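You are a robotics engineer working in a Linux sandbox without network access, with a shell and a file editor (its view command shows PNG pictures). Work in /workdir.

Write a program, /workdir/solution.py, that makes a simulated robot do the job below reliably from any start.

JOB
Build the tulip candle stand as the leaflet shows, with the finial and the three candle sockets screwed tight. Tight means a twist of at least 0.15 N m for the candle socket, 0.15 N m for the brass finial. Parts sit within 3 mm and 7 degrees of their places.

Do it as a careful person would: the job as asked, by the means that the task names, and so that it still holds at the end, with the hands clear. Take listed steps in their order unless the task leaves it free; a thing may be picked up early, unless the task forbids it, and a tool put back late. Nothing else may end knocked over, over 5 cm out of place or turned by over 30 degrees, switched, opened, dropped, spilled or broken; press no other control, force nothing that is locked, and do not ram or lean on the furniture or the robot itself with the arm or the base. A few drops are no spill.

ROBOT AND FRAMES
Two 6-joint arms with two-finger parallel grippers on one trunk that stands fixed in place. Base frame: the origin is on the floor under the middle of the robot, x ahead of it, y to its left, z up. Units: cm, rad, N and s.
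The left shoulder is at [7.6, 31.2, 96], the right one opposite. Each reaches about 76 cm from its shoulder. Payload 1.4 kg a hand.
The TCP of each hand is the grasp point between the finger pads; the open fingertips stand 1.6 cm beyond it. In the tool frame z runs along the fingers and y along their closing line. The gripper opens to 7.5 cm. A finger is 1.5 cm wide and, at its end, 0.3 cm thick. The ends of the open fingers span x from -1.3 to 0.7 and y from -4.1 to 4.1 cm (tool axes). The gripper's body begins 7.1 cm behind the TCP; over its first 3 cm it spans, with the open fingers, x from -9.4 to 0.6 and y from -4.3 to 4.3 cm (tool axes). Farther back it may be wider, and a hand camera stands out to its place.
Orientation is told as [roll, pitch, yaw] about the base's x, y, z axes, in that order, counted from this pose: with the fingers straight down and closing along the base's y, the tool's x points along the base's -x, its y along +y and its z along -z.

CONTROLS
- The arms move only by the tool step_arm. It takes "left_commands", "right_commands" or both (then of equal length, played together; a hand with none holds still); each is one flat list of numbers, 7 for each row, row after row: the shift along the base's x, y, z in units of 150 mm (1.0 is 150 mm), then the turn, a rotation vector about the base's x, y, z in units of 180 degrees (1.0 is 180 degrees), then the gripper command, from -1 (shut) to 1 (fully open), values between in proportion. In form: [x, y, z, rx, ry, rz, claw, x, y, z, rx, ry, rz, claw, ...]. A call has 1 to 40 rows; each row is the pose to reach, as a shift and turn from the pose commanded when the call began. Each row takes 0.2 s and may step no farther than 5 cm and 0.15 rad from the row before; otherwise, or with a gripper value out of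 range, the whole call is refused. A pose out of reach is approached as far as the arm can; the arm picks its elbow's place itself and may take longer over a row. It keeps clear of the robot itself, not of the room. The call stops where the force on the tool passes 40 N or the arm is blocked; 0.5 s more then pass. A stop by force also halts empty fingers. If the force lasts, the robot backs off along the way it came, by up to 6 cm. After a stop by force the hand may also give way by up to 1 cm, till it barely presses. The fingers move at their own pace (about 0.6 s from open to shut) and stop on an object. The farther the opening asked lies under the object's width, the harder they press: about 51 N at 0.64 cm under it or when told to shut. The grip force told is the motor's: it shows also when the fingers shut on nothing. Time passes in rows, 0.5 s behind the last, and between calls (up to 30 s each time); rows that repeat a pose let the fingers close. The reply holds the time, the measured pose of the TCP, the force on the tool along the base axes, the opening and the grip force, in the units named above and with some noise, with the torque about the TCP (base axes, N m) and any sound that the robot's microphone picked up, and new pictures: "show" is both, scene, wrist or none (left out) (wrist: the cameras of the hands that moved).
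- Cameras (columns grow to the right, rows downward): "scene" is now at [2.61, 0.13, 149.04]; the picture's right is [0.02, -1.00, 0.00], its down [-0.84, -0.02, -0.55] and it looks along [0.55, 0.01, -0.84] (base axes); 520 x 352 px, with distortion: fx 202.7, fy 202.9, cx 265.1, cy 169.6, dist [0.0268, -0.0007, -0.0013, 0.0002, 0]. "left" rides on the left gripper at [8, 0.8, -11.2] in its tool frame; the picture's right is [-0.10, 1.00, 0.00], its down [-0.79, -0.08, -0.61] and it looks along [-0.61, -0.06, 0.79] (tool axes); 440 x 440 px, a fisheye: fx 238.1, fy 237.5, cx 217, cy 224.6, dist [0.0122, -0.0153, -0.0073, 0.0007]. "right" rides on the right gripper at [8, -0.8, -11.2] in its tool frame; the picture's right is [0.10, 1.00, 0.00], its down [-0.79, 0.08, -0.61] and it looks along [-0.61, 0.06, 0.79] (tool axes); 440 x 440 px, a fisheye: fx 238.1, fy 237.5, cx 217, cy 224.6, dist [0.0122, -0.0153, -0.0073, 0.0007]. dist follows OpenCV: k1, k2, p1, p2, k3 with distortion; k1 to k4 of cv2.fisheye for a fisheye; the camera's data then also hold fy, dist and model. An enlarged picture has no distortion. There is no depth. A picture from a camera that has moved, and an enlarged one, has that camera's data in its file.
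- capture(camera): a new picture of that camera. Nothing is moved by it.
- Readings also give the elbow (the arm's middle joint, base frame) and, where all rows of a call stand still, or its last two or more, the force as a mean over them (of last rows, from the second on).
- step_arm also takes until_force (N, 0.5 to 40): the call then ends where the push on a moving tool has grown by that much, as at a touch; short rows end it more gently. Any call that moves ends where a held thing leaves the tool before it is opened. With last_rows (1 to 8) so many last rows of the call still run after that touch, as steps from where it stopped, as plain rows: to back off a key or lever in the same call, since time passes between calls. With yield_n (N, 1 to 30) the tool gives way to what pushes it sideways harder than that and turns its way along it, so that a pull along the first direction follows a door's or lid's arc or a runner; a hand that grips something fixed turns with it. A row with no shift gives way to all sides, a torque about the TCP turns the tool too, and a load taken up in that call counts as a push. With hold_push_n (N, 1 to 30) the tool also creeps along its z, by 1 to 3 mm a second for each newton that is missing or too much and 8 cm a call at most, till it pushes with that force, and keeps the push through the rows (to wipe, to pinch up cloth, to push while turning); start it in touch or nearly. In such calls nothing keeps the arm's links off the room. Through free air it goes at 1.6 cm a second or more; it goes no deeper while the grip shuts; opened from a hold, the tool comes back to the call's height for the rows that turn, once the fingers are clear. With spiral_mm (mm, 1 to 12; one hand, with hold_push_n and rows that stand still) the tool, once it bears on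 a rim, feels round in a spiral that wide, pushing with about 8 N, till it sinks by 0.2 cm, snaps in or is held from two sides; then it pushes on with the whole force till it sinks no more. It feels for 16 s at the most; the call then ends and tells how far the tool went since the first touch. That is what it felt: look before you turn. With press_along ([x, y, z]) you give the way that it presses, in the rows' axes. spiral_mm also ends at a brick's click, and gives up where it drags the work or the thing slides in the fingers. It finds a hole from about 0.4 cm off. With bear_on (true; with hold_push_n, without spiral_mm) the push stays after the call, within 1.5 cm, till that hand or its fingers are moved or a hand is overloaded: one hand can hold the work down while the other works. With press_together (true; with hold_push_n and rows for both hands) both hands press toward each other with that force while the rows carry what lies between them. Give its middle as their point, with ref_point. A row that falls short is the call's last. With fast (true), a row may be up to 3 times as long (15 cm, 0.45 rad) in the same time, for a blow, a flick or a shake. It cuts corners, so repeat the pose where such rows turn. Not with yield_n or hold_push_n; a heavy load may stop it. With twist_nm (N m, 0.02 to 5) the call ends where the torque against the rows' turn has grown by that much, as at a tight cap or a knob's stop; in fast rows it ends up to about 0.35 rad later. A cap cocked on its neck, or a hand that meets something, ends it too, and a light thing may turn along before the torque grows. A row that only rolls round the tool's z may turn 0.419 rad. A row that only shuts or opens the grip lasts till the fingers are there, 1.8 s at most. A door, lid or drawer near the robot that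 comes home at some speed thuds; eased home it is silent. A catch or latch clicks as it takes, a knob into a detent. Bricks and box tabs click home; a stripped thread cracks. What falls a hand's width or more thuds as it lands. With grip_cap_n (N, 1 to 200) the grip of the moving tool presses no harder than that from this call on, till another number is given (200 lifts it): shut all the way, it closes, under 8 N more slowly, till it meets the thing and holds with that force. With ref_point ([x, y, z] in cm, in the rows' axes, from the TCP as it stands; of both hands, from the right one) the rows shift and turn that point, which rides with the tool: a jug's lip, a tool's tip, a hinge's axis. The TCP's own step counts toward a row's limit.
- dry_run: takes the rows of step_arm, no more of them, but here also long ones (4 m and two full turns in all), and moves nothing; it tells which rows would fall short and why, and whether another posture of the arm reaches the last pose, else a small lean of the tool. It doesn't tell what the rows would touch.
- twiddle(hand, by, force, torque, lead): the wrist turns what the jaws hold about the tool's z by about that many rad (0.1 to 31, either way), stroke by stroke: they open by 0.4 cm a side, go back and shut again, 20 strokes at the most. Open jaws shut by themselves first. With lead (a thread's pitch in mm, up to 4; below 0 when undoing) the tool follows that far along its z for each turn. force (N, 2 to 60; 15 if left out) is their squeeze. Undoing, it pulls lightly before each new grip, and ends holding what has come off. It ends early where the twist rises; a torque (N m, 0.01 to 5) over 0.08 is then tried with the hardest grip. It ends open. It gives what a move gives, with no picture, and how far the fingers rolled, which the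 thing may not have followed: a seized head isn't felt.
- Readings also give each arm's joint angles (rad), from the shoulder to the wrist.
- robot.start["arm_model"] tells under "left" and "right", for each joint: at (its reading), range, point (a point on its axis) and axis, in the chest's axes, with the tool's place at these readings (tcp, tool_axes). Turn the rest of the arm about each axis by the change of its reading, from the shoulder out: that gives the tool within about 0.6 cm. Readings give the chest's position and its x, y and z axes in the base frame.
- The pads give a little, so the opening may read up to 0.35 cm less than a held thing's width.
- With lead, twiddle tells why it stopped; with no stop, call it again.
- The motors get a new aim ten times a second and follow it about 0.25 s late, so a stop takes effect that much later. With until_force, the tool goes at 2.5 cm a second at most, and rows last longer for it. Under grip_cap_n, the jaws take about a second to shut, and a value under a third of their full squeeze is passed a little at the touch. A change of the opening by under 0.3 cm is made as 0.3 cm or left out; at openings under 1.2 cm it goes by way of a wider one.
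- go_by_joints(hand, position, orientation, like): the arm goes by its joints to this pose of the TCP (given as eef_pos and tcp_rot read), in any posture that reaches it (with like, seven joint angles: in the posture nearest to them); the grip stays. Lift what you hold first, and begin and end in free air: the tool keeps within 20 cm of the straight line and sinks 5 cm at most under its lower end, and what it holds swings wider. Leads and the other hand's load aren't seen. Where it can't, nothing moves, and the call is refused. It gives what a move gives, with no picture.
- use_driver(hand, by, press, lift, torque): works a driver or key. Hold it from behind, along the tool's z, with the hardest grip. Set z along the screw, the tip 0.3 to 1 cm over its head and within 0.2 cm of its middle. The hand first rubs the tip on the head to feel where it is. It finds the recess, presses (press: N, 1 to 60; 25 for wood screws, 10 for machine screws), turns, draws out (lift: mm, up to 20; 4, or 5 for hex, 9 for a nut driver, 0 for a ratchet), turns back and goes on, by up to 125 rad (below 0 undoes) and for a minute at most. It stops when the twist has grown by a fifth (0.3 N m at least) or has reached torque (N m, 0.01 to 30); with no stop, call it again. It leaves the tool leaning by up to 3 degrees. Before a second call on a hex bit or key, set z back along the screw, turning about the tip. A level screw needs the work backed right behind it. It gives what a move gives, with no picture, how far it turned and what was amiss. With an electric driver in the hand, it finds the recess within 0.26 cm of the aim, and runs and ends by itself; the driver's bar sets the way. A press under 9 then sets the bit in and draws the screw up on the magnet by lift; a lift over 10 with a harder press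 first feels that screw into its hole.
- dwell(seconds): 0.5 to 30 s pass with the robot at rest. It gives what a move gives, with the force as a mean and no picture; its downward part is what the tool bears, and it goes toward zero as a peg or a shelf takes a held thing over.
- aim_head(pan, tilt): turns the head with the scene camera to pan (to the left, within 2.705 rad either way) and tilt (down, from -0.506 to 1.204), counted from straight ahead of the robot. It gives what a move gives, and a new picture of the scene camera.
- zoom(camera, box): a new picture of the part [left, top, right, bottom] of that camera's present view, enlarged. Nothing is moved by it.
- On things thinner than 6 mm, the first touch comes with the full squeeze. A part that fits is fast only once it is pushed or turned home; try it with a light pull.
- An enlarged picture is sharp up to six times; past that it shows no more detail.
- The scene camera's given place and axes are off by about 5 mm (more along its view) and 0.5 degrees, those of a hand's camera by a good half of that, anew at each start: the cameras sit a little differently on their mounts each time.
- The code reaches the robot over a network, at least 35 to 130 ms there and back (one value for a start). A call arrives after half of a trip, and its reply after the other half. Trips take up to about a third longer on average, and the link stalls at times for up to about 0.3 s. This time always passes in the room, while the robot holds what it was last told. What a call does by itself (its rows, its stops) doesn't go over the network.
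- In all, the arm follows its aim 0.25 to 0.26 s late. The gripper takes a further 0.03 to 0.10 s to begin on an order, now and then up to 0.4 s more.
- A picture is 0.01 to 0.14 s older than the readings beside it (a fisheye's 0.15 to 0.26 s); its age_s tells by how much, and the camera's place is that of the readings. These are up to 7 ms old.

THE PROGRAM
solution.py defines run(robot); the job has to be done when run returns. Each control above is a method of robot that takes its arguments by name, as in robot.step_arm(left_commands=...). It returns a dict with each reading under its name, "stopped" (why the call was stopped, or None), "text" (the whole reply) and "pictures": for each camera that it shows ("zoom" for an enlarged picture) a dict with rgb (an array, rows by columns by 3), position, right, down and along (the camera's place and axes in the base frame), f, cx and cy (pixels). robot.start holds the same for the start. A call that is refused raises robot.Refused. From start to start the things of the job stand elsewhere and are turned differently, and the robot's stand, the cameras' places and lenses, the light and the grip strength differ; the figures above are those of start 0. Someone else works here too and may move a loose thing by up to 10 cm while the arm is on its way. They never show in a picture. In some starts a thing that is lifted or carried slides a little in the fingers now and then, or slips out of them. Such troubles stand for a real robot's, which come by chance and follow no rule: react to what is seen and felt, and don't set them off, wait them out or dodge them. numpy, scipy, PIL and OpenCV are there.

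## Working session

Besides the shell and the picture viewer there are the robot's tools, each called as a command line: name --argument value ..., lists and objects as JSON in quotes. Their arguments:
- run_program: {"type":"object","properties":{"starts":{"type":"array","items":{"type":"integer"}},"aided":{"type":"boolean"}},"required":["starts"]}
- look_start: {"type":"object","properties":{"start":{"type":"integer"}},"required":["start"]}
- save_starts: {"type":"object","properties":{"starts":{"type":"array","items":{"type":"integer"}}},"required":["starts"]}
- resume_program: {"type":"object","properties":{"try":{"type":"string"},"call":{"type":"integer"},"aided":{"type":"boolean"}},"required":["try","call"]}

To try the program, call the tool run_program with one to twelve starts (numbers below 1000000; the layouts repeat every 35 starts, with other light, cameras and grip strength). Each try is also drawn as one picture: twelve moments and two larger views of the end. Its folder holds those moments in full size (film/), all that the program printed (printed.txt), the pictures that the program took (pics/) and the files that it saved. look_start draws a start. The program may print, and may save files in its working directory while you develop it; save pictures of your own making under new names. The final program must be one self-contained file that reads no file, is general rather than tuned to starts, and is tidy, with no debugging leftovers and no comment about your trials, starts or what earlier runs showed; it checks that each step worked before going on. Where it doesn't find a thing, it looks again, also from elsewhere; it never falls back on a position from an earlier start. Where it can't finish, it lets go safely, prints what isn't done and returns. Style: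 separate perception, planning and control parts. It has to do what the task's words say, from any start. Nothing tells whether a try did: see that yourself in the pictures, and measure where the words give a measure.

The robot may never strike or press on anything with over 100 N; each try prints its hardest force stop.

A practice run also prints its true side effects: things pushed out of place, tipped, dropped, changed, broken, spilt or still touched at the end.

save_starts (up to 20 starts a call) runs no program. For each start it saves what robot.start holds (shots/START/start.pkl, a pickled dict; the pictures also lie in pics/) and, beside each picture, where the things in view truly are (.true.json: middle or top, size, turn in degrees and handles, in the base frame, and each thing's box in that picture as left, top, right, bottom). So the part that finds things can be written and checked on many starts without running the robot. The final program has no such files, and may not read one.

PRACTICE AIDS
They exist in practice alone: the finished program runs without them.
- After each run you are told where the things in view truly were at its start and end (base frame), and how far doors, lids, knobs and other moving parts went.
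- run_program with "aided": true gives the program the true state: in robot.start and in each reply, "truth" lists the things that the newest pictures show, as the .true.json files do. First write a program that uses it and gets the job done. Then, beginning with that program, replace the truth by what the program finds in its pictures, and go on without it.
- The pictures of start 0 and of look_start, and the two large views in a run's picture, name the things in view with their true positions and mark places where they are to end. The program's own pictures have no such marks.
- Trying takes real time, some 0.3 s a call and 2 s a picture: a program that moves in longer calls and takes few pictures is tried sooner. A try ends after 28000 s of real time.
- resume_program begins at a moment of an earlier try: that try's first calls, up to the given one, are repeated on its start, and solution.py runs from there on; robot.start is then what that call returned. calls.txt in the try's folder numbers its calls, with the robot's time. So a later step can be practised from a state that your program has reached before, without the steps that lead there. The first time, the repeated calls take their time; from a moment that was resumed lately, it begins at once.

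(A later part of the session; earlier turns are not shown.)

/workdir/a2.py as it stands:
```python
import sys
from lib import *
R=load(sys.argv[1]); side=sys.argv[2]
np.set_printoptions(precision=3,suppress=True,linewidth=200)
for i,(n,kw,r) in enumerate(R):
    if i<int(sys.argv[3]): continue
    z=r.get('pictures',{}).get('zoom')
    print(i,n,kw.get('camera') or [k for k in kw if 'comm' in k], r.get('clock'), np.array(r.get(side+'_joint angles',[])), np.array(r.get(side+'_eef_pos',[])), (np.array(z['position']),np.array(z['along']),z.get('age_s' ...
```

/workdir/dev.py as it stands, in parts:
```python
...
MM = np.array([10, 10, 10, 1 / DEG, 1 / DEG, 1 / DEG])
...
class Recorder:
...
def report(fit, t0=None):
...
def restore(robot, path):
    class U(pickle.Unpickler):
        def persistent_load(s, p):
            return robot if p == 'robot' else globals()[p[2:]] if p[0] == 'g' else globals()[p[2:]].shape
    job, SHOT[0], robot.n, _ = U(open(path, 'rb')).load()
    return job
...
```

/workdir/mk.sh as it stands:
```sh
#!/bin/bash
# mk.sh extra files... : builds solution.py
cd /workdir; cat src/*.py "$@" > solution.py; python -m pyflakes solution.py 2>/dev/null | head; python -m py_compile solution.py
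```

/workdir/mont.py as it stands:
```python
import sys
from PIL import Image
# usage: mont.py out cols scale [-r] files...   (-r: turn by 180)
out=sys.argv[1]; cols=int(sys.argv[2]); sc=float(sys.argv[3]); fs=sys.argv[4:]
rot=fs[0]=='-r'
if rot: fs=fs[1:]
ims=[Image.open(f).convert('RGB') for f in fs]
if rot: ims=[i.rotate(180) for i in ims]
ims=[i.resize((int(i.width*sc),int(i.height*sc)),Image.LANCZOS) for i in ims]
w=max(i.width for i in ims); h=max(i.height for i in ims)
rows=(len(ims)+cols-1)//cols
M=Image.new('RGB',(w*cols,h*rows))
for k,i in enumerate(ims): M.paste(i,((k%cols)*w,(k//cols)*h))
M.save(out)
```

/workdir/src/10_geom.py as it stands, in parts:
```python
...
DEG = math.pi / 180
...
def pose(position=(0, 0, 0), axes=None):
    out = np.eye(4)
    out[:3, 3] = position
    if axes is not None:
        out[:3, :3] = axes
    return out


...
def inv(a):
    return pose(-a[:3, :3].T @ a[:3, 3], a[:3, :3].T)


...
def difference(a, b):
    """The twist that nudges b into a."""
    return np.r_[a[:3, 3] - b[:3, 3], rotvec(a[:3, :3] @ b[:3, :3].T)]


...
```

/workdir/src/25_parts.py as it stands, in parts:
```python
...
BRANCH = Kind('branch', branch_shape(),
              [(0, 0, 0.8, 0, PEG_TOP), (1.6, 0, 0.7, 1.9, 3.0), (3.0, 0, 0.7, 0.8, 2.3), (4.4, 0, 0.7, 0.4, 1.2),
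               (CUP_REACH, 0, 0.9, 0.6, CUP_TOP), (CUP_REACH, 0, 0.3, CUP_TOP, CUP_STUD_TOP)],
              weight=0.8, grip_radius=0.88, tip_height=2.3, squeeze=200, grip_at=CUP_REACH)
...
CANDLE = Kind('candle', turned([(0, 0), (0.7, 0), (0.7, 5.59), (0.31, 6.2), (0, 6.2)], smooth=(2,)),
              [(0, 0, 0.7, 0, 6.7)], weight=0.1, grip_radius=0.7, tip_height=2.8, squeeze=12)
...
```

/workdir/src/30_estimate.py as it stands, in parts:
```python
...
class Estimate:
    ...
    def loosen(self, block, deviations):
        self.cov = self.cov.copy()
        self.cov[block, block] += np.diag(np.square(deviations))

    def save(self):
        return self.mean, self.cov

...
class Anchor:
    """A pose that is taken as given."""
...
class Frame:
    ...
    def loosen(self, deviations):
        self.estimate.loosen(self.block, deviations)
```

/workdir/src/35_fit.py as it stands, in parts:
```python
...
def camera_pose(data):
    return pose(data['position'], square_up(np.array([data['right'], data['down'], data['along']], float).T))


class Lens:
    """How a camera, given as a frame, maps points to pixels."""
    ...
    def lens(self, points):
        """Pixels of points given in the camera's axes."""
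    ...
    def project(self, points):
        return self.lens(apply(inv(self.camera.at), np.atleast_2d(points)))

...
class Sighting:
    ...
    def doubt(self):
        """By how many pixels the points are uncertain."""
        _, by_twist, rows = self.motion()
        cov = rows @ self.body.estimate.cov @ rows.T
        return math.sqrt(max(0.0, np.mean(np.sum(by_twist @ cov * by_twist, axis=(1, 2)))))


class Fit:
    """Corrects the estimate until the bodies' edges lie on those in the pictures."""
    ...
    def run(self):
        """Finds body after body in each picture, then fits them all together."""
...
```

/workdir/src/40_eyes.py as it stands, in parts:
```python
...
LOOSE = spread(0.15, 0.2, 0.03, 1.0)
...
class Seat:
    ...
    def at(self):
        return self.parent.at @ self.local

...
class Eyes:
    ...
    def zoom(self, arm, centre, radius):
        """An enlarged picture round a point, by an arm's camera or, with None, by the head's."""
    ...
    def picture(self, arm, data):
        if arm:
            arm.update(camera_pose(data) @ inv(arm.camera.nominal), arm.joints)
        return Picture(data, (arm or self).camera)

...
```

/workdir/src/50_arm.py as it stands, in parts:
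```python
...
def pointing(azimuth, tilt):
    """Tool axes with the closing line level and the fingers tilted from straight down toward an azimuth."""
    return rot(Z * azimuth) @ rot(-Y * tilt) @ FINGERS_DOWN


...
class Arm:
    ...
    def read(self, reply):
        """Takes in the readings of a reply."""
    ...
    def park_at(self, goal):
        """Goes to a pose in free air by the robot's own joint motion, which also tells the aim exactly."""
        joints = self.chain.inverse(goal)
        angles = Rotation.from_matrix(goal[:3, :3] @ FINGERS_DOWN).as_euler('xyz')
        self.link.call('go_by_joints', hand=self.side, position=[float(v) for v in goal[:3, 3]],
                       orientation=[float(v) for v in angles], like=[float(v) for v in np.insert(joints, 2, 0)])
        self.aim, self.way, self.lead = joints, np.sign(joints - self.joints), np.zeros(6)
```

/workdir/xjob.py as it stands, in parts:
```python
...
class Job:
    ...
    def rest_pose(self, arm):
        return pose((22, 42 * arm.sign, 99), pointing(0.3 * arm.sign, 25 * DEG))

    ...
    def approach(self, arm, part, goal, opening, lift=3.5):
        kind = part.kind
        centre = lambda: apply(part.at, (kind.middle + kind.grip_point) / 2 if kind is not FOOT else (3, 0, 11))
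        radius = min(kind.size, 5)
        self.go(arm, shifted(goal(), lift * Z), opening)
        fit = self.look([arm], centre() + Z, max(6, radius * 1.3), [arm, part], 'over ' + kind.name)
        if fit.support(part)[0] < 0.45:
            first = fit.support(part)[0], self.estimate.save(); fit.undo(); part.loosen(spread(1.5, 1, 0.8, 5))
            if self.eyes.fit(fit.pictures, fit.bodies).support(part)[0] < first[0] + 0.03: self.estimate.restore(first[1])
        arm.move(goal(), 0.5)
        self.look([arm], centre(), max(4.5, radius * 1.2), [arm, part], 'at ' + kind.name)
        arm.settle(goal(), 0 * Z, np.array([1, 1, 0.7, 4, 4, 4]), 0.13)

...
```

View /workdir/v/a.png

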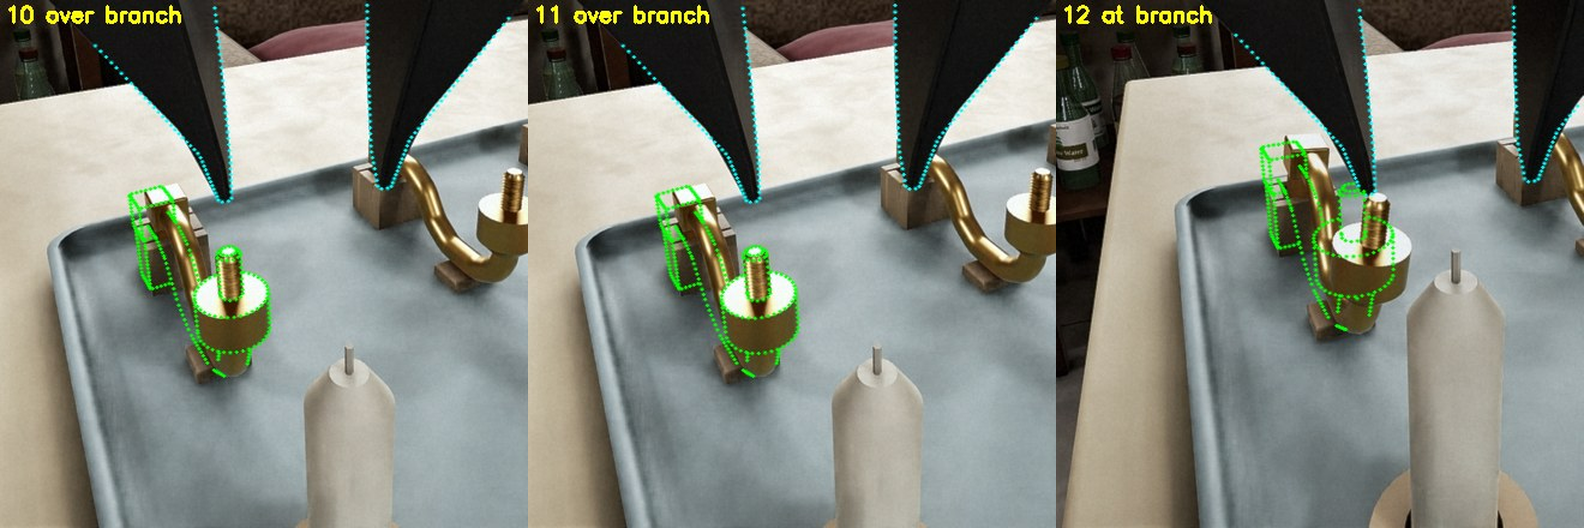

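```bash
cd /workdir
cat > off.py <<'E'
"offline harness: execs a run's solution (or the present sources) so that checkpoints can be loaded"
import glob,pickle,sys,numpy as np
def boot(extra=('dev.py','xjob.py')):
    src=''.join(open(f).read() for f in sorted(glob.glob('/workdir/src/*.py')))+''.join(open('/workdir/'+f).read() for f in extra)
    import __main__
    exec(compile(src,'src','exec'),__main__.__dict__)
def load(path):
    f=open(path,'rb'); R=[]
    try:
        while 1: R.append(pickle.load(f))
    except (EOFError,pickle.UnpicklingError): pass
    return R
E
cat > a4.py <<'E'
from off import *; boot()
import os; os.chdir('/workdir/v')
R=load('/workdir/runs/013_start2/rec.pkl')
class Rb: pass
rb=Rb(); job=restore(rb,'/workdir/runs/013_start2/ck_foot.pkl')
L=job.left; br=job.P[BRANCH][0]
print('offsets',L.offsets*1e3, np.sqrt(np.diag(job.estimate.cov)[L.block])*1e3,'cam',job.estimate.mean[L.camera.block]*MM)
print('offsets R',job.right.offsets*1e3, 'table', job.eyes.table.at[:3,3], 'foot', job.foot.at[:3,3])
br.loosen(LOOSE)
for i in range(32,39):
    n,kw,r=R[i]; print(i,n)
    for a in job.arms: a.read(r)
    if n=='zoom':
        pic=job.eyes.picture(L,r['pictures']['zoom'])
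        print('doubt',br.doubt(L.camera)*MM, 'rel', (inv(L.camera.at)@br.at)[:3,3])
        before=inv(L.camera.at)@br.at; s0=job.estimate.save()
        f=Fit(job.estimate,[pic],[L,br],[*job.arms,*job.eyes.parts]); report(f)
        f.run(); report(f); print(difference(inv(L.camera.at)@br.at,before)*MM, L.offsets*1e3)
        job.estimate.restore(s0)
        bodies=[L,*job.P[CANDLE],*job.P[BRANCH]]
        f=Fit(job.estimate,[pic],bodies,[*job.arms,*job.eyes.parts]); f.run(); report(f); print(difference(inv(L.camera.at)@br.at,before)*MM, L.offsets*1e3)
E
python a4.py; cd v; ls -t f0*.jpg | head -6
```

```text
offsets [ 28.05  -4.86  19.68  47.03  74.63 -19.11] [10.16 13.33 17.52 16.41 13.51 14.24] cam [ 6.21 -1.19 -1.77  0.12 -0.08 -0.02]
offsets R [-5.02  9.88 -6.79 73.   -6.3  54.28] table [ 0.    0.   74.15] foot [43.26 -2.16 74.15]
32 step_arm
33 zoom
doubt [10.01  6.92  6.14  1.21  2.05  1.84] rel [ 3.15 -4.86 23.11]
  #10 : left 0.61/137 d0.0; branch 0.07/256 d0.0
  #11 : left 0.63/137 d0.1; branch 0.43/274 d19.9
[18.16 -3.97 -7.14  0.11  3.67 -0.11] [ 26.77   9.75  -8.25  26.73  69.23 -41.94]
  #12 : left 0.63/137 d0.1; candle 0.65/63 d17.4; branch 0.52/273 d15.0; branch 0.52/231 d14.6
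[13.82 -2.86 -5.09 -0.27 -0.18  1.25] [ 18.62  16.9  -20.68  44.25  65.61 -24.04]
34 step_arm
35 zoom
doubt [0.77 0.54 0.87 0.24 0.19 0.31] rel [ 4.72 -3.87 21.98]
  #13 : left 0.61/112 d0.0; branch 0.16/269 d0.0
  #14 : left 0.62/111 d0.1; branch 0.22/266 d1.7
[-1.27  1.05 -0.17 -0.12 -0.14 -0.14] [ 17.57  19.96 -20.29  44.48  63.77 -24.42]
  #15 : left 0.62/113 d0.0; candle 0.43/81 d0.6; branch 0.17/267 d0.3; branch 0.23/63 d0.3
[ 0.28 -0.16 -0.03 -0.06 -0.05  0.03] [ 17.13  15.95 -22.16  45.55  63.53 -26.81]
36 step_arm
37 step_arm
38 step_arm
f015.jpg
f014.jpg
f013.jpg
f012.jpg
f011.jpg
f010.jpg
```

```bash
cd /workdir && python mont.py v/a.png 3 1.2 v/f010.jpg v/f011.jpg v/f012.jpg v/f013.jpg v/f014.jpg v/f015.jpg; python a2.py runs/013_start2/rec.pkl left 31 | cut -c1-220; python - <<'E'
import sys; sys.path.insert(0,'/workdir')
from off import *
R=load('/workdir/runs/013_start2/rec.pkl')
for i in (32,34,36,37,38): print(i,R[i][2]['left_force'],R[i][2]['left_wrist_torque'])
for i in (33,35): print([(t['name'],t['centre'],t['yaw'],t['tilt']) for t in R[i][2]['truth'] if 'branch' in t['name']])
E
```

```text
31 step_arm ['right_commands'] 63.7 [-0.709 -0.515  0.     2.157  1.028  1.337 -0.353] [ 23.55  41.88 100.03] 
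32 step_arm ['left_commands'] 70.1 [0.157 0.421 0.    1.955 0.602 2.005 1.396] [43.33 27.23 82.49] 
33 zoom left None [] [] (array([38.41, 16.22, 88.91]), array([ 0.371,  0.82 , -0.435]), 0.177)
34 step_arm ['left_commands'] 74.6 [0.173 0.45  0.    1.99  0.532 2.044 1.461] [43.53 27.16 80.95] 
35 zoom left None [] [] (array([38.94, 15.84, 86.98]), array([ 0.346,  0.847, -0.405]), 0.187)
36 step_arm ['left_commands'] 76.0 [0.182 0.452 0.    2.005 0.518 2.063 1.487] [43.37 27.18 80.68] 
37 step_arm ['left_commands'] 77.0 [0.182 0.463 0.    2.018 0.504 2.061 1.489] [43.06 27.25 80.08] 
38 step_arm ['left_commands'] 78.1 [0.176 0.471 0.    2.009 0.517 2.051 1.487] [43.02 27.28 79.96] 
39 step_arm ['left_commands'] 79.1 [0.18  0.454 0.    1.983 0.534 2.068 1.485] [43.91 27.26 81.18] 
32 [-0.3, 0.5, 1.0] [-0.02, 0.04, 0.0]
34 [0.0, -3.1, 14.6] [0.09, 0.29, 0.01]
36 [-1.3, -5.2, 24.3] [0.22, 0.48, 0.11]
37 [-1.9, -6.1, 30.9] [0.3, 0.56, 0.12]
38 [-2.5, -7.3, 35.5] [0.36, 0.6, 0.13]
[('brass branch', [58.7, 31.8, 77.0], -89.0, 0), ('brass branch', [50.1, 31.7, 77.0], -89.0, 0), ('brass branch', [41.5, 31.6, 77.0], -89.0, 0)]
[('brass branch', [58.7, 31.8, 77.0], -89.0, 0), ('brass branch', [50.1, 31.7, 77.0], -89.0, 0), ('brass branch', [41.8, 31.5, 77.1], -89.0, 8)]
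```

View /workdir/v/a.png

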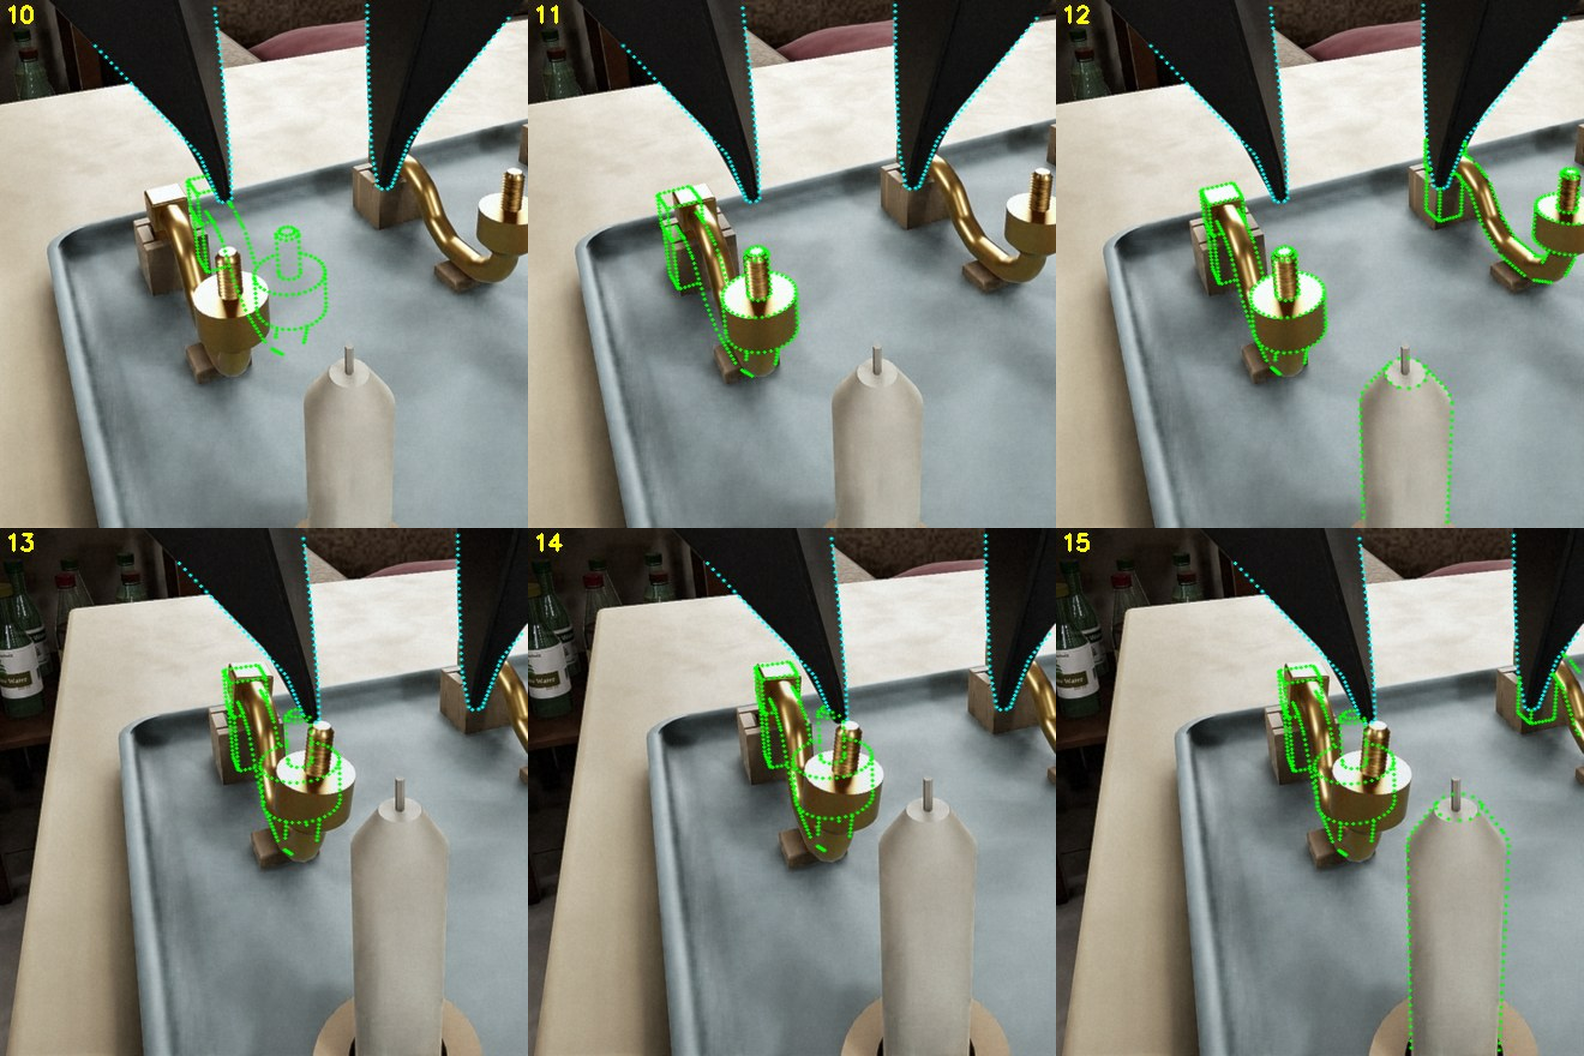

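View /workdir/runs/013_start0/film.png

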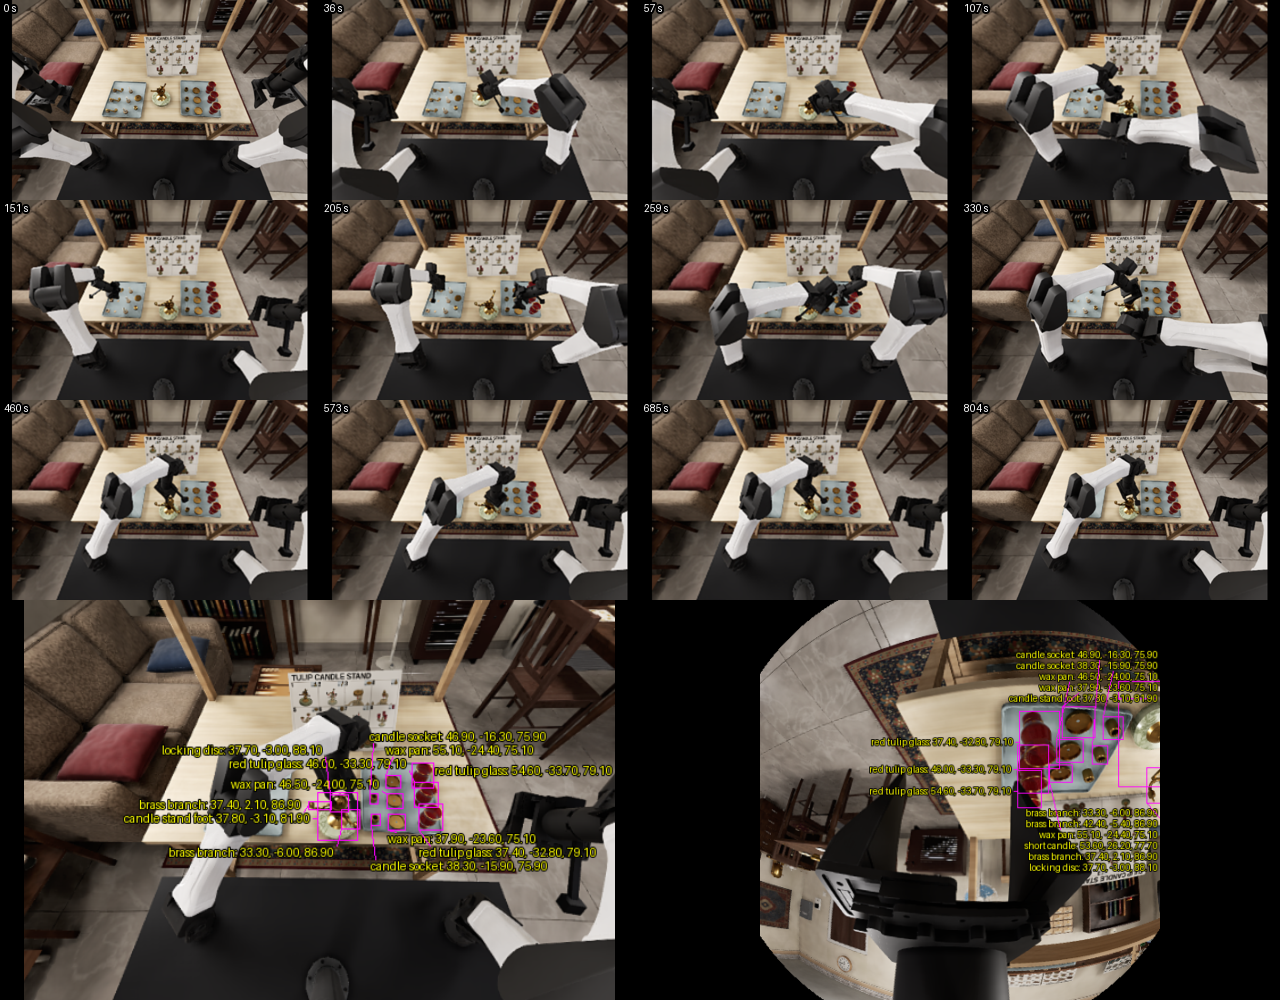

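```bash
cd /workdir && cat > x5.py <<'E'
def run(robot):
    robot = Recorder(robot); job = Job(robot)
    for arm in job.arms: arm.park_at(job.rest_pose(arm))
    r = robot.aim_head(pan=0.0, tilt=1.0)
    data = r['pictures']['scene']; lens = Lens(data, Anchor(job.estimate, camera_pose(data)))
    for y in (33, 0, -33):
        c = lens.project(np.array([47.0, y, 76]))[0]
        robot.zoom(camera='scene', box=[int(c[0] - 65), int(c[1] - 48), int(c[0] + 65), int(c[1] + 48)])
    for arm in job.arms:
        arm.park_at(pose((38, 26 * arm.sign, 97), pointing(-0.1 * arm.sign, 15 * DEG)))
        robot.capture(camera=arm.side)
    r = robot.capture(camera='scene')
E
./mk.sh dev.py xjob.py x5.py
```

```text
(no output)
```

run_program --starts '[0,1,2,3,4,5,6,7,8,9]' --aided true

```text
start 0: the program ran to its end; ended at 7 s after 11 calls; force stops 0; side effects: none; picture: runs/014_start0/film.png
truly, at the start (base frame, cm): candle stand foot middle [48.1, 2.4, 81.9], turned -118.0 degrees; wax pan middle [37.9, -23.6, 75.1], turned -93.0 degrees; short candle middle [36.4, 26.8, 77.7], turned -92.0 degrees; red tulip glass middle [37.4, -32.8, 79.1], turned -93.0 degrees; brass branch middle [53.9, 35.2, 77.0], turned -92.0 degrees; brass branch middle [45.4, 35.6, 77.0], turned -92.0 degrees; wax pan middle [46.5, -24.0, 75.1], turned -93.0 degrees; short candle middle [45.0, 26.5, 77.7], turned -92.0 degrees; red tulip glass middle [54.6, -33.7, 79.1], turned -93.0 degrees; red tulip glass middle [46.0, -33.3, 79.1], turned -93.0 degrees; wax pan middle [55.1, -24.4, 75.1], turned -93.0 degrees; short candle middle [53.6, 26.2, 77.7], turned -92.0 degrees; brass branch middle [36.8, 35.9, 77.0], turned -92.0 degrees; locking disc middle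 [47.7, 19.9, 75.1], turned -92.0 degrees; candle socket middle [38.3, -15.9, 75.9], turned -93.0 degrees; candle socket middle [46.9, -16.3, 75.9], turned -93.0 degrees
truly, at the end (base frame, cm): candle stand foot middle [48.1, 2.4, 81.9], turned -118.0 degrees; wax pan middle [37.9, -23.6, 75.1], turned -93.0 degrees; short candle middle [36.4, 26.8, 77.7], turned -92.0 degrees; red tulip glass middle [37.4, -32.8, 79.1], turned -93.0 degrees; brass branch middle [53.9, 35.2, 77.0], turned -92.0 degrees; brass branch middle [45.4, 35.6, 77.0], turned -92.0 degrees; wax pan middle [46.5, -24.0, 75.1], turned -93.0 degrees; short candle middle [45.0, 26.5, 77.7], turned -92.0 degrees; red tulip glass middle [54.6, -33.7, 79.1], turned -93.0 degrees; red tulip glass middle [46.0, -33.3, 79.1], turned -93.0 degrees; wax pan middle [55.1, -24.4, 75.1], turned -93.0 degrees; short candle middle [53.6, 26.2, 77.7], turned -92.0 degrees; brass branch middle [36.8, 35.9, 77.0], turned -92.0 degrees; locking disc middle [47.7, 19.9, 75.1], turned -92.0 degrees; candle socket middle [38.3, -15.9, 75.9], turned -93.0 degrees; candle socket middle [46.9, -16.3, 75.9], turned -93.0 degrees

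start 1: the program ran to its end; ended at 7 s after 11 calls; force stops 0; side effects: none; picture: runs/014_start1/film.png
truly, at the start (base frame, cm): candle stand foot middle [46.0, -9.5, 81.9], turned -77.0 degrees; wax pan middle [30.8, -36.4, 75.1], turned -90.0 degrees; short candle middle [31.0, 20.0, 77.7], turned -90.0 degrees; red tulip glass middle [30.8, -45.7, 79.1], turned -90.0 degrees; brass branch middle [48.2, 29.1, 77.0], turned -90.0 degrees; brass branch middle [39.6, 29.0, 77.0], turned -90.0 degrees; wax pan middle [39.4, -36.4, 75.1], turned -90.0 degrees; short candle middle [39.6, 20.0, 77.7], turned -90.0 degrees; red tulip glass middle [48.0, -45.7, 79.1], turned -90.0 degrees; red tulip glass middle [39.4, -45.7, 79.1], turned -90.0 degrees; wax pan middle [48.0, -36.4, 75.1], turned -90.0 degrees; short candle middle [48.2, 20.0, 77.7], turned -90.0 degrees; brass branch middle [31.0, 29.0, 77.0], turned -90.0 degrees; locking disc middle [42.6, 13.5, 75.1], turned -90.0 degrees; candle socket middle [30.8, -28.7, 75.9], turned -90.0 degrees; candle socket middle [39.4, -28.7, 75.9], turned -90.0 degrees
truly, at the end (base frame, cm): candle stand foot middle [46.0, -9.5, 81.9], turned -77.0 degrees; wax pan middle [30.8, -36.4, 75.1], turned -90.0 degrees; short candle middle [31.0, 20.0, 77.7], turned -90.0 degrees; red tulip glass middle [30.8, -45.7, 79.1], turned -90.0 degrees; brass branch middle [48.2, 29.1, 77.0], turned -90.0 degrees; brass branch middle [39.6, 29.0, 77.0], turned -90.0 degrees; wax pan middle [39.4, -36.4, 75.1], turned -90.0 degrees; short candle middle [39.6, 20.0, 77.7], turned -90.0 degrees; red tulip glass middle [48.0, -45.7, 79.1], turned -90.0 degrees; red tulip glass middle [39.4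, -45.7, 79.1], turned -90.0 degrees; wax pan middle [48.0, -36.4, 75.1], turned -90.0 degrees; short candle middle [48.2, 20.0, 77.7], turned -90.0 degrees; brass branch middle [31.0, 29.0, 77.0], turned -90.0 degrees; locking disc middle [42.6, 13.5, 75.1], turned -90.0 degrees; candle socket middle [30.8, -28.7, 75.9], turned -90.0 degrees; candle socket middle [39.4, -28.7, 75.9], turned -90.0 degrees

start 2: the program ran to its end; ended at 7 s after 11 calls; force stops 0; side effects: none; picture: runs/014_start2/film.png
truly, at the start (base frame, cm): candle stand foot middle [55.0, -0.5, 81.9], turned -97.0 degrees; wax pan middle [40.6, -26.4, 75.1], turned -90.0 degrees; short candle middle [41.7, 22.5, 77.7], turned -89.0 degrees; red tulip glass middle [40.6, -35.7, 79.1], turned -90.0 degrees; brass branch middle [58.7, 31.8, 77.0], turned -89.0 degrees; brass branch middle [50.1, 31.7, 77.0], turned -89.0 degrees; wax pan middle [49.2, -26.4, 75.1], turned -90.0 degrees; short candle middle [50.2, 22.6, 77.7], turned -89.0 degrees; red tulip glass middle [57.8, -35.6, 79.1], turned -90.0 degrees; red tulip glass middle [49.2, -35.7, 79.1], turned -90.0 degrees; wax pan middle [57.8, -26.3, 75.1], turned -90.0 degrees; short candle middle [58.8, 22.8, 77.7], turned -89.0 degrees; brass branch middle [41.5, 31.6, 77.0], turned -89.0 degrees; locking disc middle [53.3, 16.2, 75.1], turned -89.0 degrees; candle socket middle [40.5, -18.7, 75.9], turned -90.0 degrees; candle socket middle [49.1, -18.7, 75.9], turned -90.0 degrees
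truly, at the end (base frame, cm): candle stand foot middle [55.0, -0.5, 81.9], turned -97.0 degrees; wax pan middle [40.6, -26.4, 75.1], turned -90.0 degrees; short candle middle [41.7, 22.5, 77.7], turned -89.0 degrees; red tulip glass middle [40.6, -35.7, 79.1], turned -90.0 degrees; brass branch middle [58.7, 31.8, 77.0], turned -89.0 degrees; brass branch middle [50.1, 31.7, 77.0], turned -89.0 degrees; wax pan middle [49.2, -26.4, 75.1], turned -90.0 degrees; short candle middle [50.2, 22.6, 77.7], turned -89.0 degrees; red tulip glass middle [57.8, -35.6, 79.1], turned -90.0 degrees; red tulip glass middle [49.2, -35.7, 79.1], turned -90.0 degrees; wax pan middle [57.8, -26.3, 75.1], turned -90.0 degrees; short candle middle [58.8, 22.8, 77.7], turned -89.0 degrees; brass branch middle [41.5, 31.6, 77.0], turned -89.0 degrees; locking disc middle [53.3, 16.2, 75.1], turned -89.0 degrees; candle socket middle [40.5, -18.7, 75.9], turned -90.0 degrees; candle socket middle [49.1, -18.7, 75.9], turned -90.0 degrees

start 3: the program ran to its end; ended at 7 s after 11 calls; force stops 0; side effects: none; picture: runs/014_start3/film.png
truly, at the start (base frame, cm): candle stand foot middle [51.6, 6.4, 81.9], turned -104.0 degrees; wax pan middle [38.1, -22.5, 75.1], turned -91.0 degrees; short candle middle [37.8, 30.1, 77.7], turned -86.0 degrees; red tulip glass middle [38.0, -31.8, 79.1], turned -91.0 degrees; brass branch middle [54.4, 40.2, 77.0], turned -86.0 degrees; brass branch middle [45.8, 39.7, 77.0], turned -86.0 degrees; wax pan middle [46.7, -22.6, 75.1], turned -91.0 degrees; short candle middle [46.4, 30.6, 77.7], turned -86.0 degrees; red tulip glass middle [55.2, -32.0, 79.1], turned -91.0 degrees; red tulip glass middle [46.6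, -31.9, 79.1], turned -91.0 degrees; wax pan middle [55.3, -22.7, 75.1], turned -91.0 degrees; short candle middle [54.9, 31.2, 77.7], turned -86.0 degrees; brass branch middle [37.2, 39.1, 77.0], turned -86.0 degrees; locking disc middle [49.8, 24.4, 75.1], turned -86.0 degrees; candle socket middle [38.2, -14.8, 75.9], turned -91.0 degrees; candle socket middle [46.8, -14.9, 75.9], turned -91.0 degrees
truly, at the end (base frame, cm): candle stand foot middle [51.6, 6.4, 81.9], turned -104.0 degrees; wax pan middle [38.1, -22.5, 75.1], turned -91.0 degrees; short candle middle [37.8, 30.1, 77.7], turned -86.0 degrees; red tulip glass middle [38.0, -31.8, 79.1], turned -91.0 degrees; brass branch middle [54.4, 40.2, 77.0], turned -86.0 degrees; brass branch middle [45.8, 39.7, 77.0], turned -86.0 degrees; wax pan middle [46.7, -22.6, 75.1], turned -91.0 degrees; short candle middle [46.4, 30.6, 77.7], turned -86.0 degrees; red tulip glass middle [55.2, -32.0, 79.1], turned -91.0 degrees; red tulip glass middle [46.6, -31.9, 79.1], turned -91.0 degrees; wax pan middle [55.3, -22.7, 75.1], turned -91.0 degrees; short candle middle [54.9, 31.2, 77.7], turned -86.0 degrees; brass branch middle [37.2, 39.1, 77.0], turned -86.0 degrees; locking disc middle [49.8, 24.4, 75.1], turned -86.0 degrees; candle socket middle [38.2, -14.8, 75.9], turned -91.0 degrees; candle socket middle [46.8, -14.9, 75.9], turned -91.0 degrees

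start 4: the program ran to its end; ended at 7 s after 11 calls; force stops 0; side effects: none; picture: runs/014_start4/film.png
truly, at the start (base frame, cm): candle stand foot middle [53.3, 2.0, 81.9], turned -114.0 degrees; wax pan middle [36.4, -25.2, 75.1], turned -93.0 degrees; short candle middle [37.1, 31.3, 77.7], turned -90.0 degrees; red tulip glass middle [36.0, -34.4, 79.1], turned -93.0 degrees; brass branch middle [54.4, 40.3, 77.0], turned -90.0 degrees; brass branch middle [45.8, 40.3, 77.0], turned -90.0 degrees; wax pan middle [45.0, -25.6, 75.1], turned -93.0 degrees; short candle middle [45.7, 31.3, 77.7], turned -90.0 degrees; red tulip glass middle [53.2, -35.3, 79.1], turned -93.0 degrees; red tulip glass middle [44.6, -34.9, 79.1], turned -93.0 degrees; wax pan middle [53.6, -26.0, 75.1], turned -93.0 degrees; short candle middle [54.3, 31.2, 77.7], turned -90.0 degrees; brass branch middle [37.2, 40.4, 77.0], turned -90.0 degrees; locking disc middle [48.7, 24.7, 75.1], turned -90.0 degrees; candle socket middle [36.8, -17.5, 75.9], turned -93.0 degrees; candle socket middle [45.4, -17.9, 75.9], turned -93.0 degrees
truly, at the end (base frame, cm): candle stand foot middle [53.3, 2.0, 81.9], turned -114.0 degrees; wax pan middle [36.4, -25.2, 75.1], turned -93.0 degrees; short candle middle [37.1, 31.3, 77.7], turned -90.0 degrees; red tulip glass middle [36.0, -34.4, 79.1], turned -93.0 degrees; brass branch middle [54.4, 40.3, 77.0], turned -90.0 degrees; brass branch middle [45.8, 40.3, 77.0], turned -90.0 degrees; wax pan middle [45.0, -25.6, 75.1], turned -93.0 degrees; short candle middle [45.7, 31.3, 77.7], turned -90.0 degrees; red tulip glass middle [53.2, -35.3, 79.1], turned -93.0 degrees; red tulip glass middle [44.6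, -34.9, 79.1], turned -93.0 degrees; wax pan middle [53.6, -26.0, 75.1], turned -93.0 degrees; short candle middle [54.3, 31.2, 77.7], turned -90.0 degrees; brass branch middle [37.2, 40.4, 77.0], turned -90.0 degrees; locking disc middle [48.7, 24.7, 75.1], turned -90.0 degrees; candle socket middle [36.8, -17.5, 75.9], turned -93.0 degrees; candle socket middle [45.4, -17.9, 75.9], turned -93.0 degrees

start 5: the program ran to its end; ended at 7 s after 11 calls; force stops 0; side effects: none; picture: runs/014_start5/film.png
truly, at the start (base frame, cm): candle stand foot middle [48.7, 2.6, 81.9], turned -69.0 degrees; wax pan middle [36.7, -24.8, 75.1], turned -93.0 degrees; short candle middle [38.3, 28.2, 77.7], turned -81.0 degrees; red tulip glass middle [36.3, -34.0, 79.1], turned -93.0 degrees; brass branch middle [53.9, 39.8, 77.0], turned -81.0 degrees; brass branch middle [45.4, 38.5, 77.0], turned -81.0 degrees; wax pan middle [45.3, -25.2, 75.1], turned -93.0 degrees; short candle middle [46.8, 29.5, 77.7], turned -81.0 degrees; red tulip glass middle [53.5, -34.9, 79.1], turned -93.0 degrees; red tulip glass middle [44.9, -34.5, 79.1], turned -93.0 degrees; wax pan middle [53.9, -25.6, 75.1], turned -93.0 degrees; short candle middle [55.3, 30.8, 77.7], turned -81.0 degrees; brass branch middle [36.9, 37.2, 77.0], turned -81.0 degrees; locking disc middle [50.8, 23.5, 75.1], turned -81.0 degrees; candle socket middle [37.1, -17.1, 75.9], turned -93.0 degrees; candle socket middle [45.7, -17.5, 75.9], turned -93.0 degrees
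truly, at the end (base frame, cm): candle stand foot middle [48.7, 2.6, 81.9], turned -69.0 degrees; wax pan middle [36.7, -24.8, 75.1], turned -93.0 degrees; short candle middle [38.3, 28.2, 77.7], turned -81.0 degrees; red tulip glass middle [36.3, -34.0, 79.1], turned -93.0 degrees; brass branch middle [53.9, 39.8, 77.0], turned -81.0 degrees; brass branch middle [45.4, 38.5, 77.0], turned -81.0 degrees; wax pan middle [45.3, -25.2, 75.1], turned -93.0 degrees; short candle middle [46.8, 29.5, 77.7], turned -81.0 degrees; red tulip glass middle [53.5, -34.9, 79.1], turned -93.0 degrees; red tulip glass middle [44.9, -34.5, 79.1], turned -93.0 degrees; wax pan middle [53.9, -25.6, 75.1], turned -93.0 degrees; short candle middle [55.3, 30.8, 77.7], turned -81.0 degrees; brass branch middle [36.9, 37.2, 77.0], turned -81.0 degrees; locking disc middle [50.8, 23.5, 75.1], turned -81.0 degrees; candle socket middle [37.1, -17.1, 75.9], turned -93.0 degrees; candle socket middle [45.7, -17.5, 75.9], turned -93.0 degrees

start 6: the program ran to its end; ended at 7 s after 11 calls; force stops 0; side effects: none; picture: runs/014_start6/film.png
truly, at the start (base frame, cm): candle stand foot middle [52.5, 16.7, 81.9], turned -70.0 degrees; wax pan middle [40.9, -15.9, 75.1], turned -89.0 degrees; short candle middle [41.5, 40.9, 77.7], turned -94.0 degrees; red tulip glass middle [41.0, -25.2, 79.1], turned -89.0 degrees; brass branch middle [59.3, 48.8, 77.0], turned -94.0 degrees; brass branch middle [50.7, 49.4, 77.0], turned -94.0 degrees; wax pan middle [49.5, -15.7, 75.1], turned -89.0 degrees; short candle middle [50.1, 40.3, 77.7], turned -94.0 degrees; red tulip glass middle [58.2, -24.9, 79.1], turned -89.0 degrees; red tulip glass middle [49.6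, -25.0, 79.1], turned -89.0 degrees; wax pan middle [58.1, -15.6, 75.1], turned -89.0 degrees; short candle middle [58.7, 39.8, 77.7], turned -94.0 degrees; brass branch middle [42.1, 49.9, 77.0], turned -94.0 degrees; locking disc middle [52.7, 33.6, 75.1], turned -94.0 degrees; candle socket middle [40.8, -8.2, 75.9], turned -89.0 degrees; candle socket middle [49.4, -8.0, 75.9], turned -89.0 degrees
truly, at the end (base frame, cm): candle stand foot middle [52.5, 16.7, 81.9], turned -70.0 degrees; wax pan middle [40.9, -15.9, 75.1], turned -89.0 degrees; short candle middle [41.5, 40.9, 77.7], turned -94.0 degrees; red tulip glass middle [41.0, -25.2, 79.1], turned -89.0 degrees; brass branch middle [59.3, 48.8, 77.0], turned -94.0 degrees; brass branch middle [50.7, 49.4, 77.0], turned -94.0 degrees; wax pan middle [49.5, -15.7, 75.1], turned -89.0 degrees; short candle middle [50.1, 40.3, 77.7], turned -94.0 degrees; red tulip glass middle [58.2, -24.9, 79.1], turned -89.0 degrees; red tulip glass middle [49.6, -25.0, 79.1], turned -89.0 degrees; wax pan middle [58.1, -15.6, 75.1], turned -89.0 degrees; short candle middle [58.7, 39.8, 77.7], turned -94.0 degrees; brass branch middle [42.1, 49.9, 77.0], turned -94.0 degrees; locking disc middle [52.7, 33.6, 75.1], turned -94.0 degrees; candle socket middle [40.8, -8.2, 75.9], turned -89.0 degrees; candle socket middle [49.4, -8.0, 75.9], turned -89.0 degrees

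start 7: the program ran to its end; ended at 7 s after 11 calls; force stops 0; side effects: none; picture: runs/014_start7/film.png
truly, at the start (base frame, cm): candle stand foot middle [41.4, -2.8, 81.9], turned -90.0 degrees; wax pan middle [26.8, -30.3, 75.1], turned -86.0 degrees; short candle middle [26.9, 23.6, 77.7], turned -85.0 degrees; red tulip glass middle [27.4, -39.6, 79.1], turned -86.0 degrees; brass branch middle [43.3, 34.0, 77.0], turned -85.0 degrees; brass branch middle [34.7, 33.3, 77.0], turned -85.0 degrees; wax pan middle [35.4, -29.7, 75.1], turned -86.0 degrees; short candle middle [35.5, 24.3, 77.7], turned -85.0 degrees; red tulip glass middle [44.5, -38.5, 79.1], turned -86.0 degrees; red tulip glass middle [36.0, -39.0, 79.1], turned -86.0 degrees; wax pan middle [43.9, -29.2, 75.1], turned -86.0 degrees; short candle middle [44.0, 25.0, 77.7], turned -85.0 degrees; brass branch middle [26.2, 32.6, 77.0], turned -85.0 degrees; locking disc middle [39.0, 18.1, 75.1], turned -85.0 degrees; candle socket middle [26.3, -22.6, 75.9], turned -86.0 degrees; candle socket middle [34.9, -22.1, 75.9], turned -86.0 degrees
truly, at the end (base frame, cm): candle stand foot middle [41.4, -2.8, 81.9], turned -90.0 degrees; wax pan middle [26.8, -30.3, 75.1], turned -86.0 degrees; short candle middle [26.9, 23.6, 77.7], turned -85.0 degrees; red tulip glass middle [27.4, -39.6, 79.1], turned -86.0 degrees; brass branch middle [43.3, 34.0, 77.0], turned -85.0 degrees; brass branch middle [34.7, 33.3, 77.0], turned -85.0 degrees; wax pan middle [35.4, -29.7, 75.1], turned -86.0 degrees; short candle middle [35.5, 24.3, 77.7], turned -85.0 degrees; red tulip glass middle [44.5, -38.5, 79.1], turned -86.0 degrees; red tulip glass middle [36.0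, -39.0, 79.1], turned -86.0 degrees; wax pan middle [43.9, -29.2, 75.1], turned -86.0 degrees; short candle middle [44.0, 25.0, 77.7], turned -85.0 degrees; brass branch middle [26.2, 32.6, 77.0], turned -85.0 degrees; locking disc middle [39.0, 18.1, 75.1], turned -85.0 degrees; candle socket middle [26.3, -22.6, 75.9], turned -86.0 degrees; candle socket middle [34.9, -22.1, 75.9], turned -86.0 degrees

start 8: the program ran to its end; ended at 7 s after 11 calls; force stops 0; side effects: none; picture: runs/014_start8/film.png
truly, at the start (base frame, cm): candle stand foot middle [52.0, 0.2, 81.9], turned -63.0 degrees; wax pan middle [41.5, -26.6, 75.1], turned -90.0 degrees; short candle middle [43.3, 25.6, 77.7], turned -90.0 degrees; red tulip glass middle [41.5, -35.9, 79.1], turned -90.0 degrees; brass branch middle [60.5, 34.7, 77.0], turned -90.0 degrees; brass branch middle [51.9, 34.7, 77.0], turned -90.0 degrees; wax pan middle [50.1, -26.6, 75.1], turned -90.0 degrees; short candle middle [51.9, 25.6, 77.7], turned -90.0 degrees; red tulip glass middle [58.7, -35.9, 79.1], turned -90.0 degrees; red tulip glass middle [50.1, -35.9, 79.1], turned -90.0 degrees; wax pan middle [58.7, -26.6, 75.1], turned -90.0 degrees; short candle middle [60.5, 25.7, 77.7], turned -90.0 degrees; brass branch middle [43.3, 34.7, 77.0], turned -90.0 degrees; locking disc middle [54.9, 19.2, 75.1], turned -90.0 degrees; candle socket middle [41.6, -18.9, 75.9], turned -90.0 degrees; candle socket middle [50.2, -18.9, 75.9], turned -90.0 degrees
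truly, at the end (base frame, cm): candle stand foot middle [52.0, 0.2, 81.9], turned -63.0 degrees; wax pan middle [41.5, -26.6, 75.1], turned -90.0 degrees; short candle middle [43.3, 25.6, 77.7], turned -90.0 degrees; red tulip glass middle [41.5, -35.9, 79.1], turned -90.0 degrees; brass branch middle [60.5, 34.7, 77.0], turned -90.0 degrees; brass branch middle [51.9, 34.7, 77.0], turned -90.0 degrees; wax pan middle [50.1, -26.6, 75.1], turned -90.0 degrees; short candle middle [51.9, 25.6, 77.7], turned -90.0 degrees; red tulip glass middle [58.7, -35.9, 79.1], turned -90.0 degrees; red tulip glass middle [50.1, -35.9, 79.1], turned -90.0 degrees; wax pan middle [58.7, -26.6, 75.1], turned -90.0 degrees; short candle middle [60.5, 25.7, 77.7], turned -90.0 degrees; brass branch middle [43.3, 34.7, 77.0], turned -90.0 degrees; locking disc middle [54.9, 19.2, 75.1], turned -90.0 degrees; candle socket middle [41.6, -18.9, 75.9], turned -90.0 degrees; candle socket middle [50.2, -18.9, 75.9], turned -90.0 degrees

start 9: the program ran to its end; ended at 7 s after 11 calls; force stops 0; side effects: none; picture: runs/014_start9/film.png
truly, at the start (base frame, cm): candle stand foot middle [49.0, 7.1, 81.9], turned -70.0 degrees; wax pan middle [37.1, -28.1, 75.1], turned -87.0 degrees; short candle middle [37.7, 29.4, 77.7], turned -91.0 degrees; red tulip glass middle [37.6, -37.3, 79.1], turned -87.0 degrees; brass branch middle [55.1, 38.1, 77.0], turned -91.0 degrees; brass branch middle [46.5, 38.2, 77.0], turned -91.0 degrees; wax pan middle [45.7, -27.6, 75.1], turned -87.0 degrees; short candle middle [46.3, 29.2, 77.7], turned -91.0 degrees; red tulip glass middle [54.8, -36.4, 79.1], turned -87.0 degrees; red tulip glass middle [46.2,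 -36.9, 79.1], turned -87.0 degrees; wax pan middle [54.3, -27.1, 75.1], turned -87.0 degrees; short candle middle [54.9, 29.0, 77.7], turned -91.0 degrees; brass branch middle [37.9, 38.4, 77.0], turned -91.0 degrees; locking disc middle [49.1, 22.6, 75.1], turned -91.0 degrees; candle socket middle [36.7, -20.4, 75.9], turned -87.0 degrees; candle socket middle [45.3, -19.9, 75.9], turned -87.0 degrees
truly, at the end (base frame, cm): candle stand foot middle [49.0, 7.1, 81.9], turned -70.0 degrees; wax pan middle [37.1, -28.1, 75.1], turned -87.0 degrees; short candle middle [37.7, 29.4, 77.7], turned -91.0 degrees; red tulip glass middle [37.6, -37.3, 79.1], turned -87.0 degrees; brass branch middle [55.1, 38.1, 77.0], turned -91.0 degrees; brass branch middle [46.5, 38.2, 77.0], turned -91.0 degrees; wax pan middle [45.7, -27.6, 75.1], turned -87.0 degrees; short candle middle [46.3, 29.2, 77.7], turned -91.0 degrees; red tulip glass middle [54.8, -36.4, 79.1], turned -87.0 degrees; red tulip glass middle [46.2, -36.9, 79.1], turned -87.0 degrees; wax pan middle [54.3, -27.1, 75.1], turned -87.0 degrees; short candle middle [54.9, 29.0, 77.7], turned -91.0 degrees; brass branch middle [37.9, 38.4, 77.0], turned -91.0 degrees; locking disc middle [49.1, 22.6, 75.1], turned -91.0 degrees; candle socket middle [36.7, -20.4, 75.9], turned -87.0 degrees; candle socket middle [45.3, -19.9, 75.9], turned -87.0 degrees
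```

```bash
cd /workdir && python - <<'E'
from off import *
from PIL import Image
ims=[]
for k in (0,2,6,7):
    R=load('runs/014_start%d/rec.pkl'%k)
    ims.append(np.hstack([R[i][2]['pictures']['zoom']['rgb'] for i in (4,5,6)]))
    print([R[i][2]['pictures']['zoom']['rgb'].shape for i in (4,5,6)], R[4][2]['pictures']['zoom']['f'])
Image.fromarray(np.vstack(ims)).save('v/a.png')
E
```

```text
[(353, 520, 3), (353, 520, 3), (353, 520, 3)] 747.4
[(353, 520, 3), (353, 520, 3), (353, 520, 3)] 865.0
[(353, 520, 3), (353, 520, 3), (353, 520, 3)] 850.9
[(353, 520, 3), (353, 520, 3), (353, 520, 3)] 737.0
```

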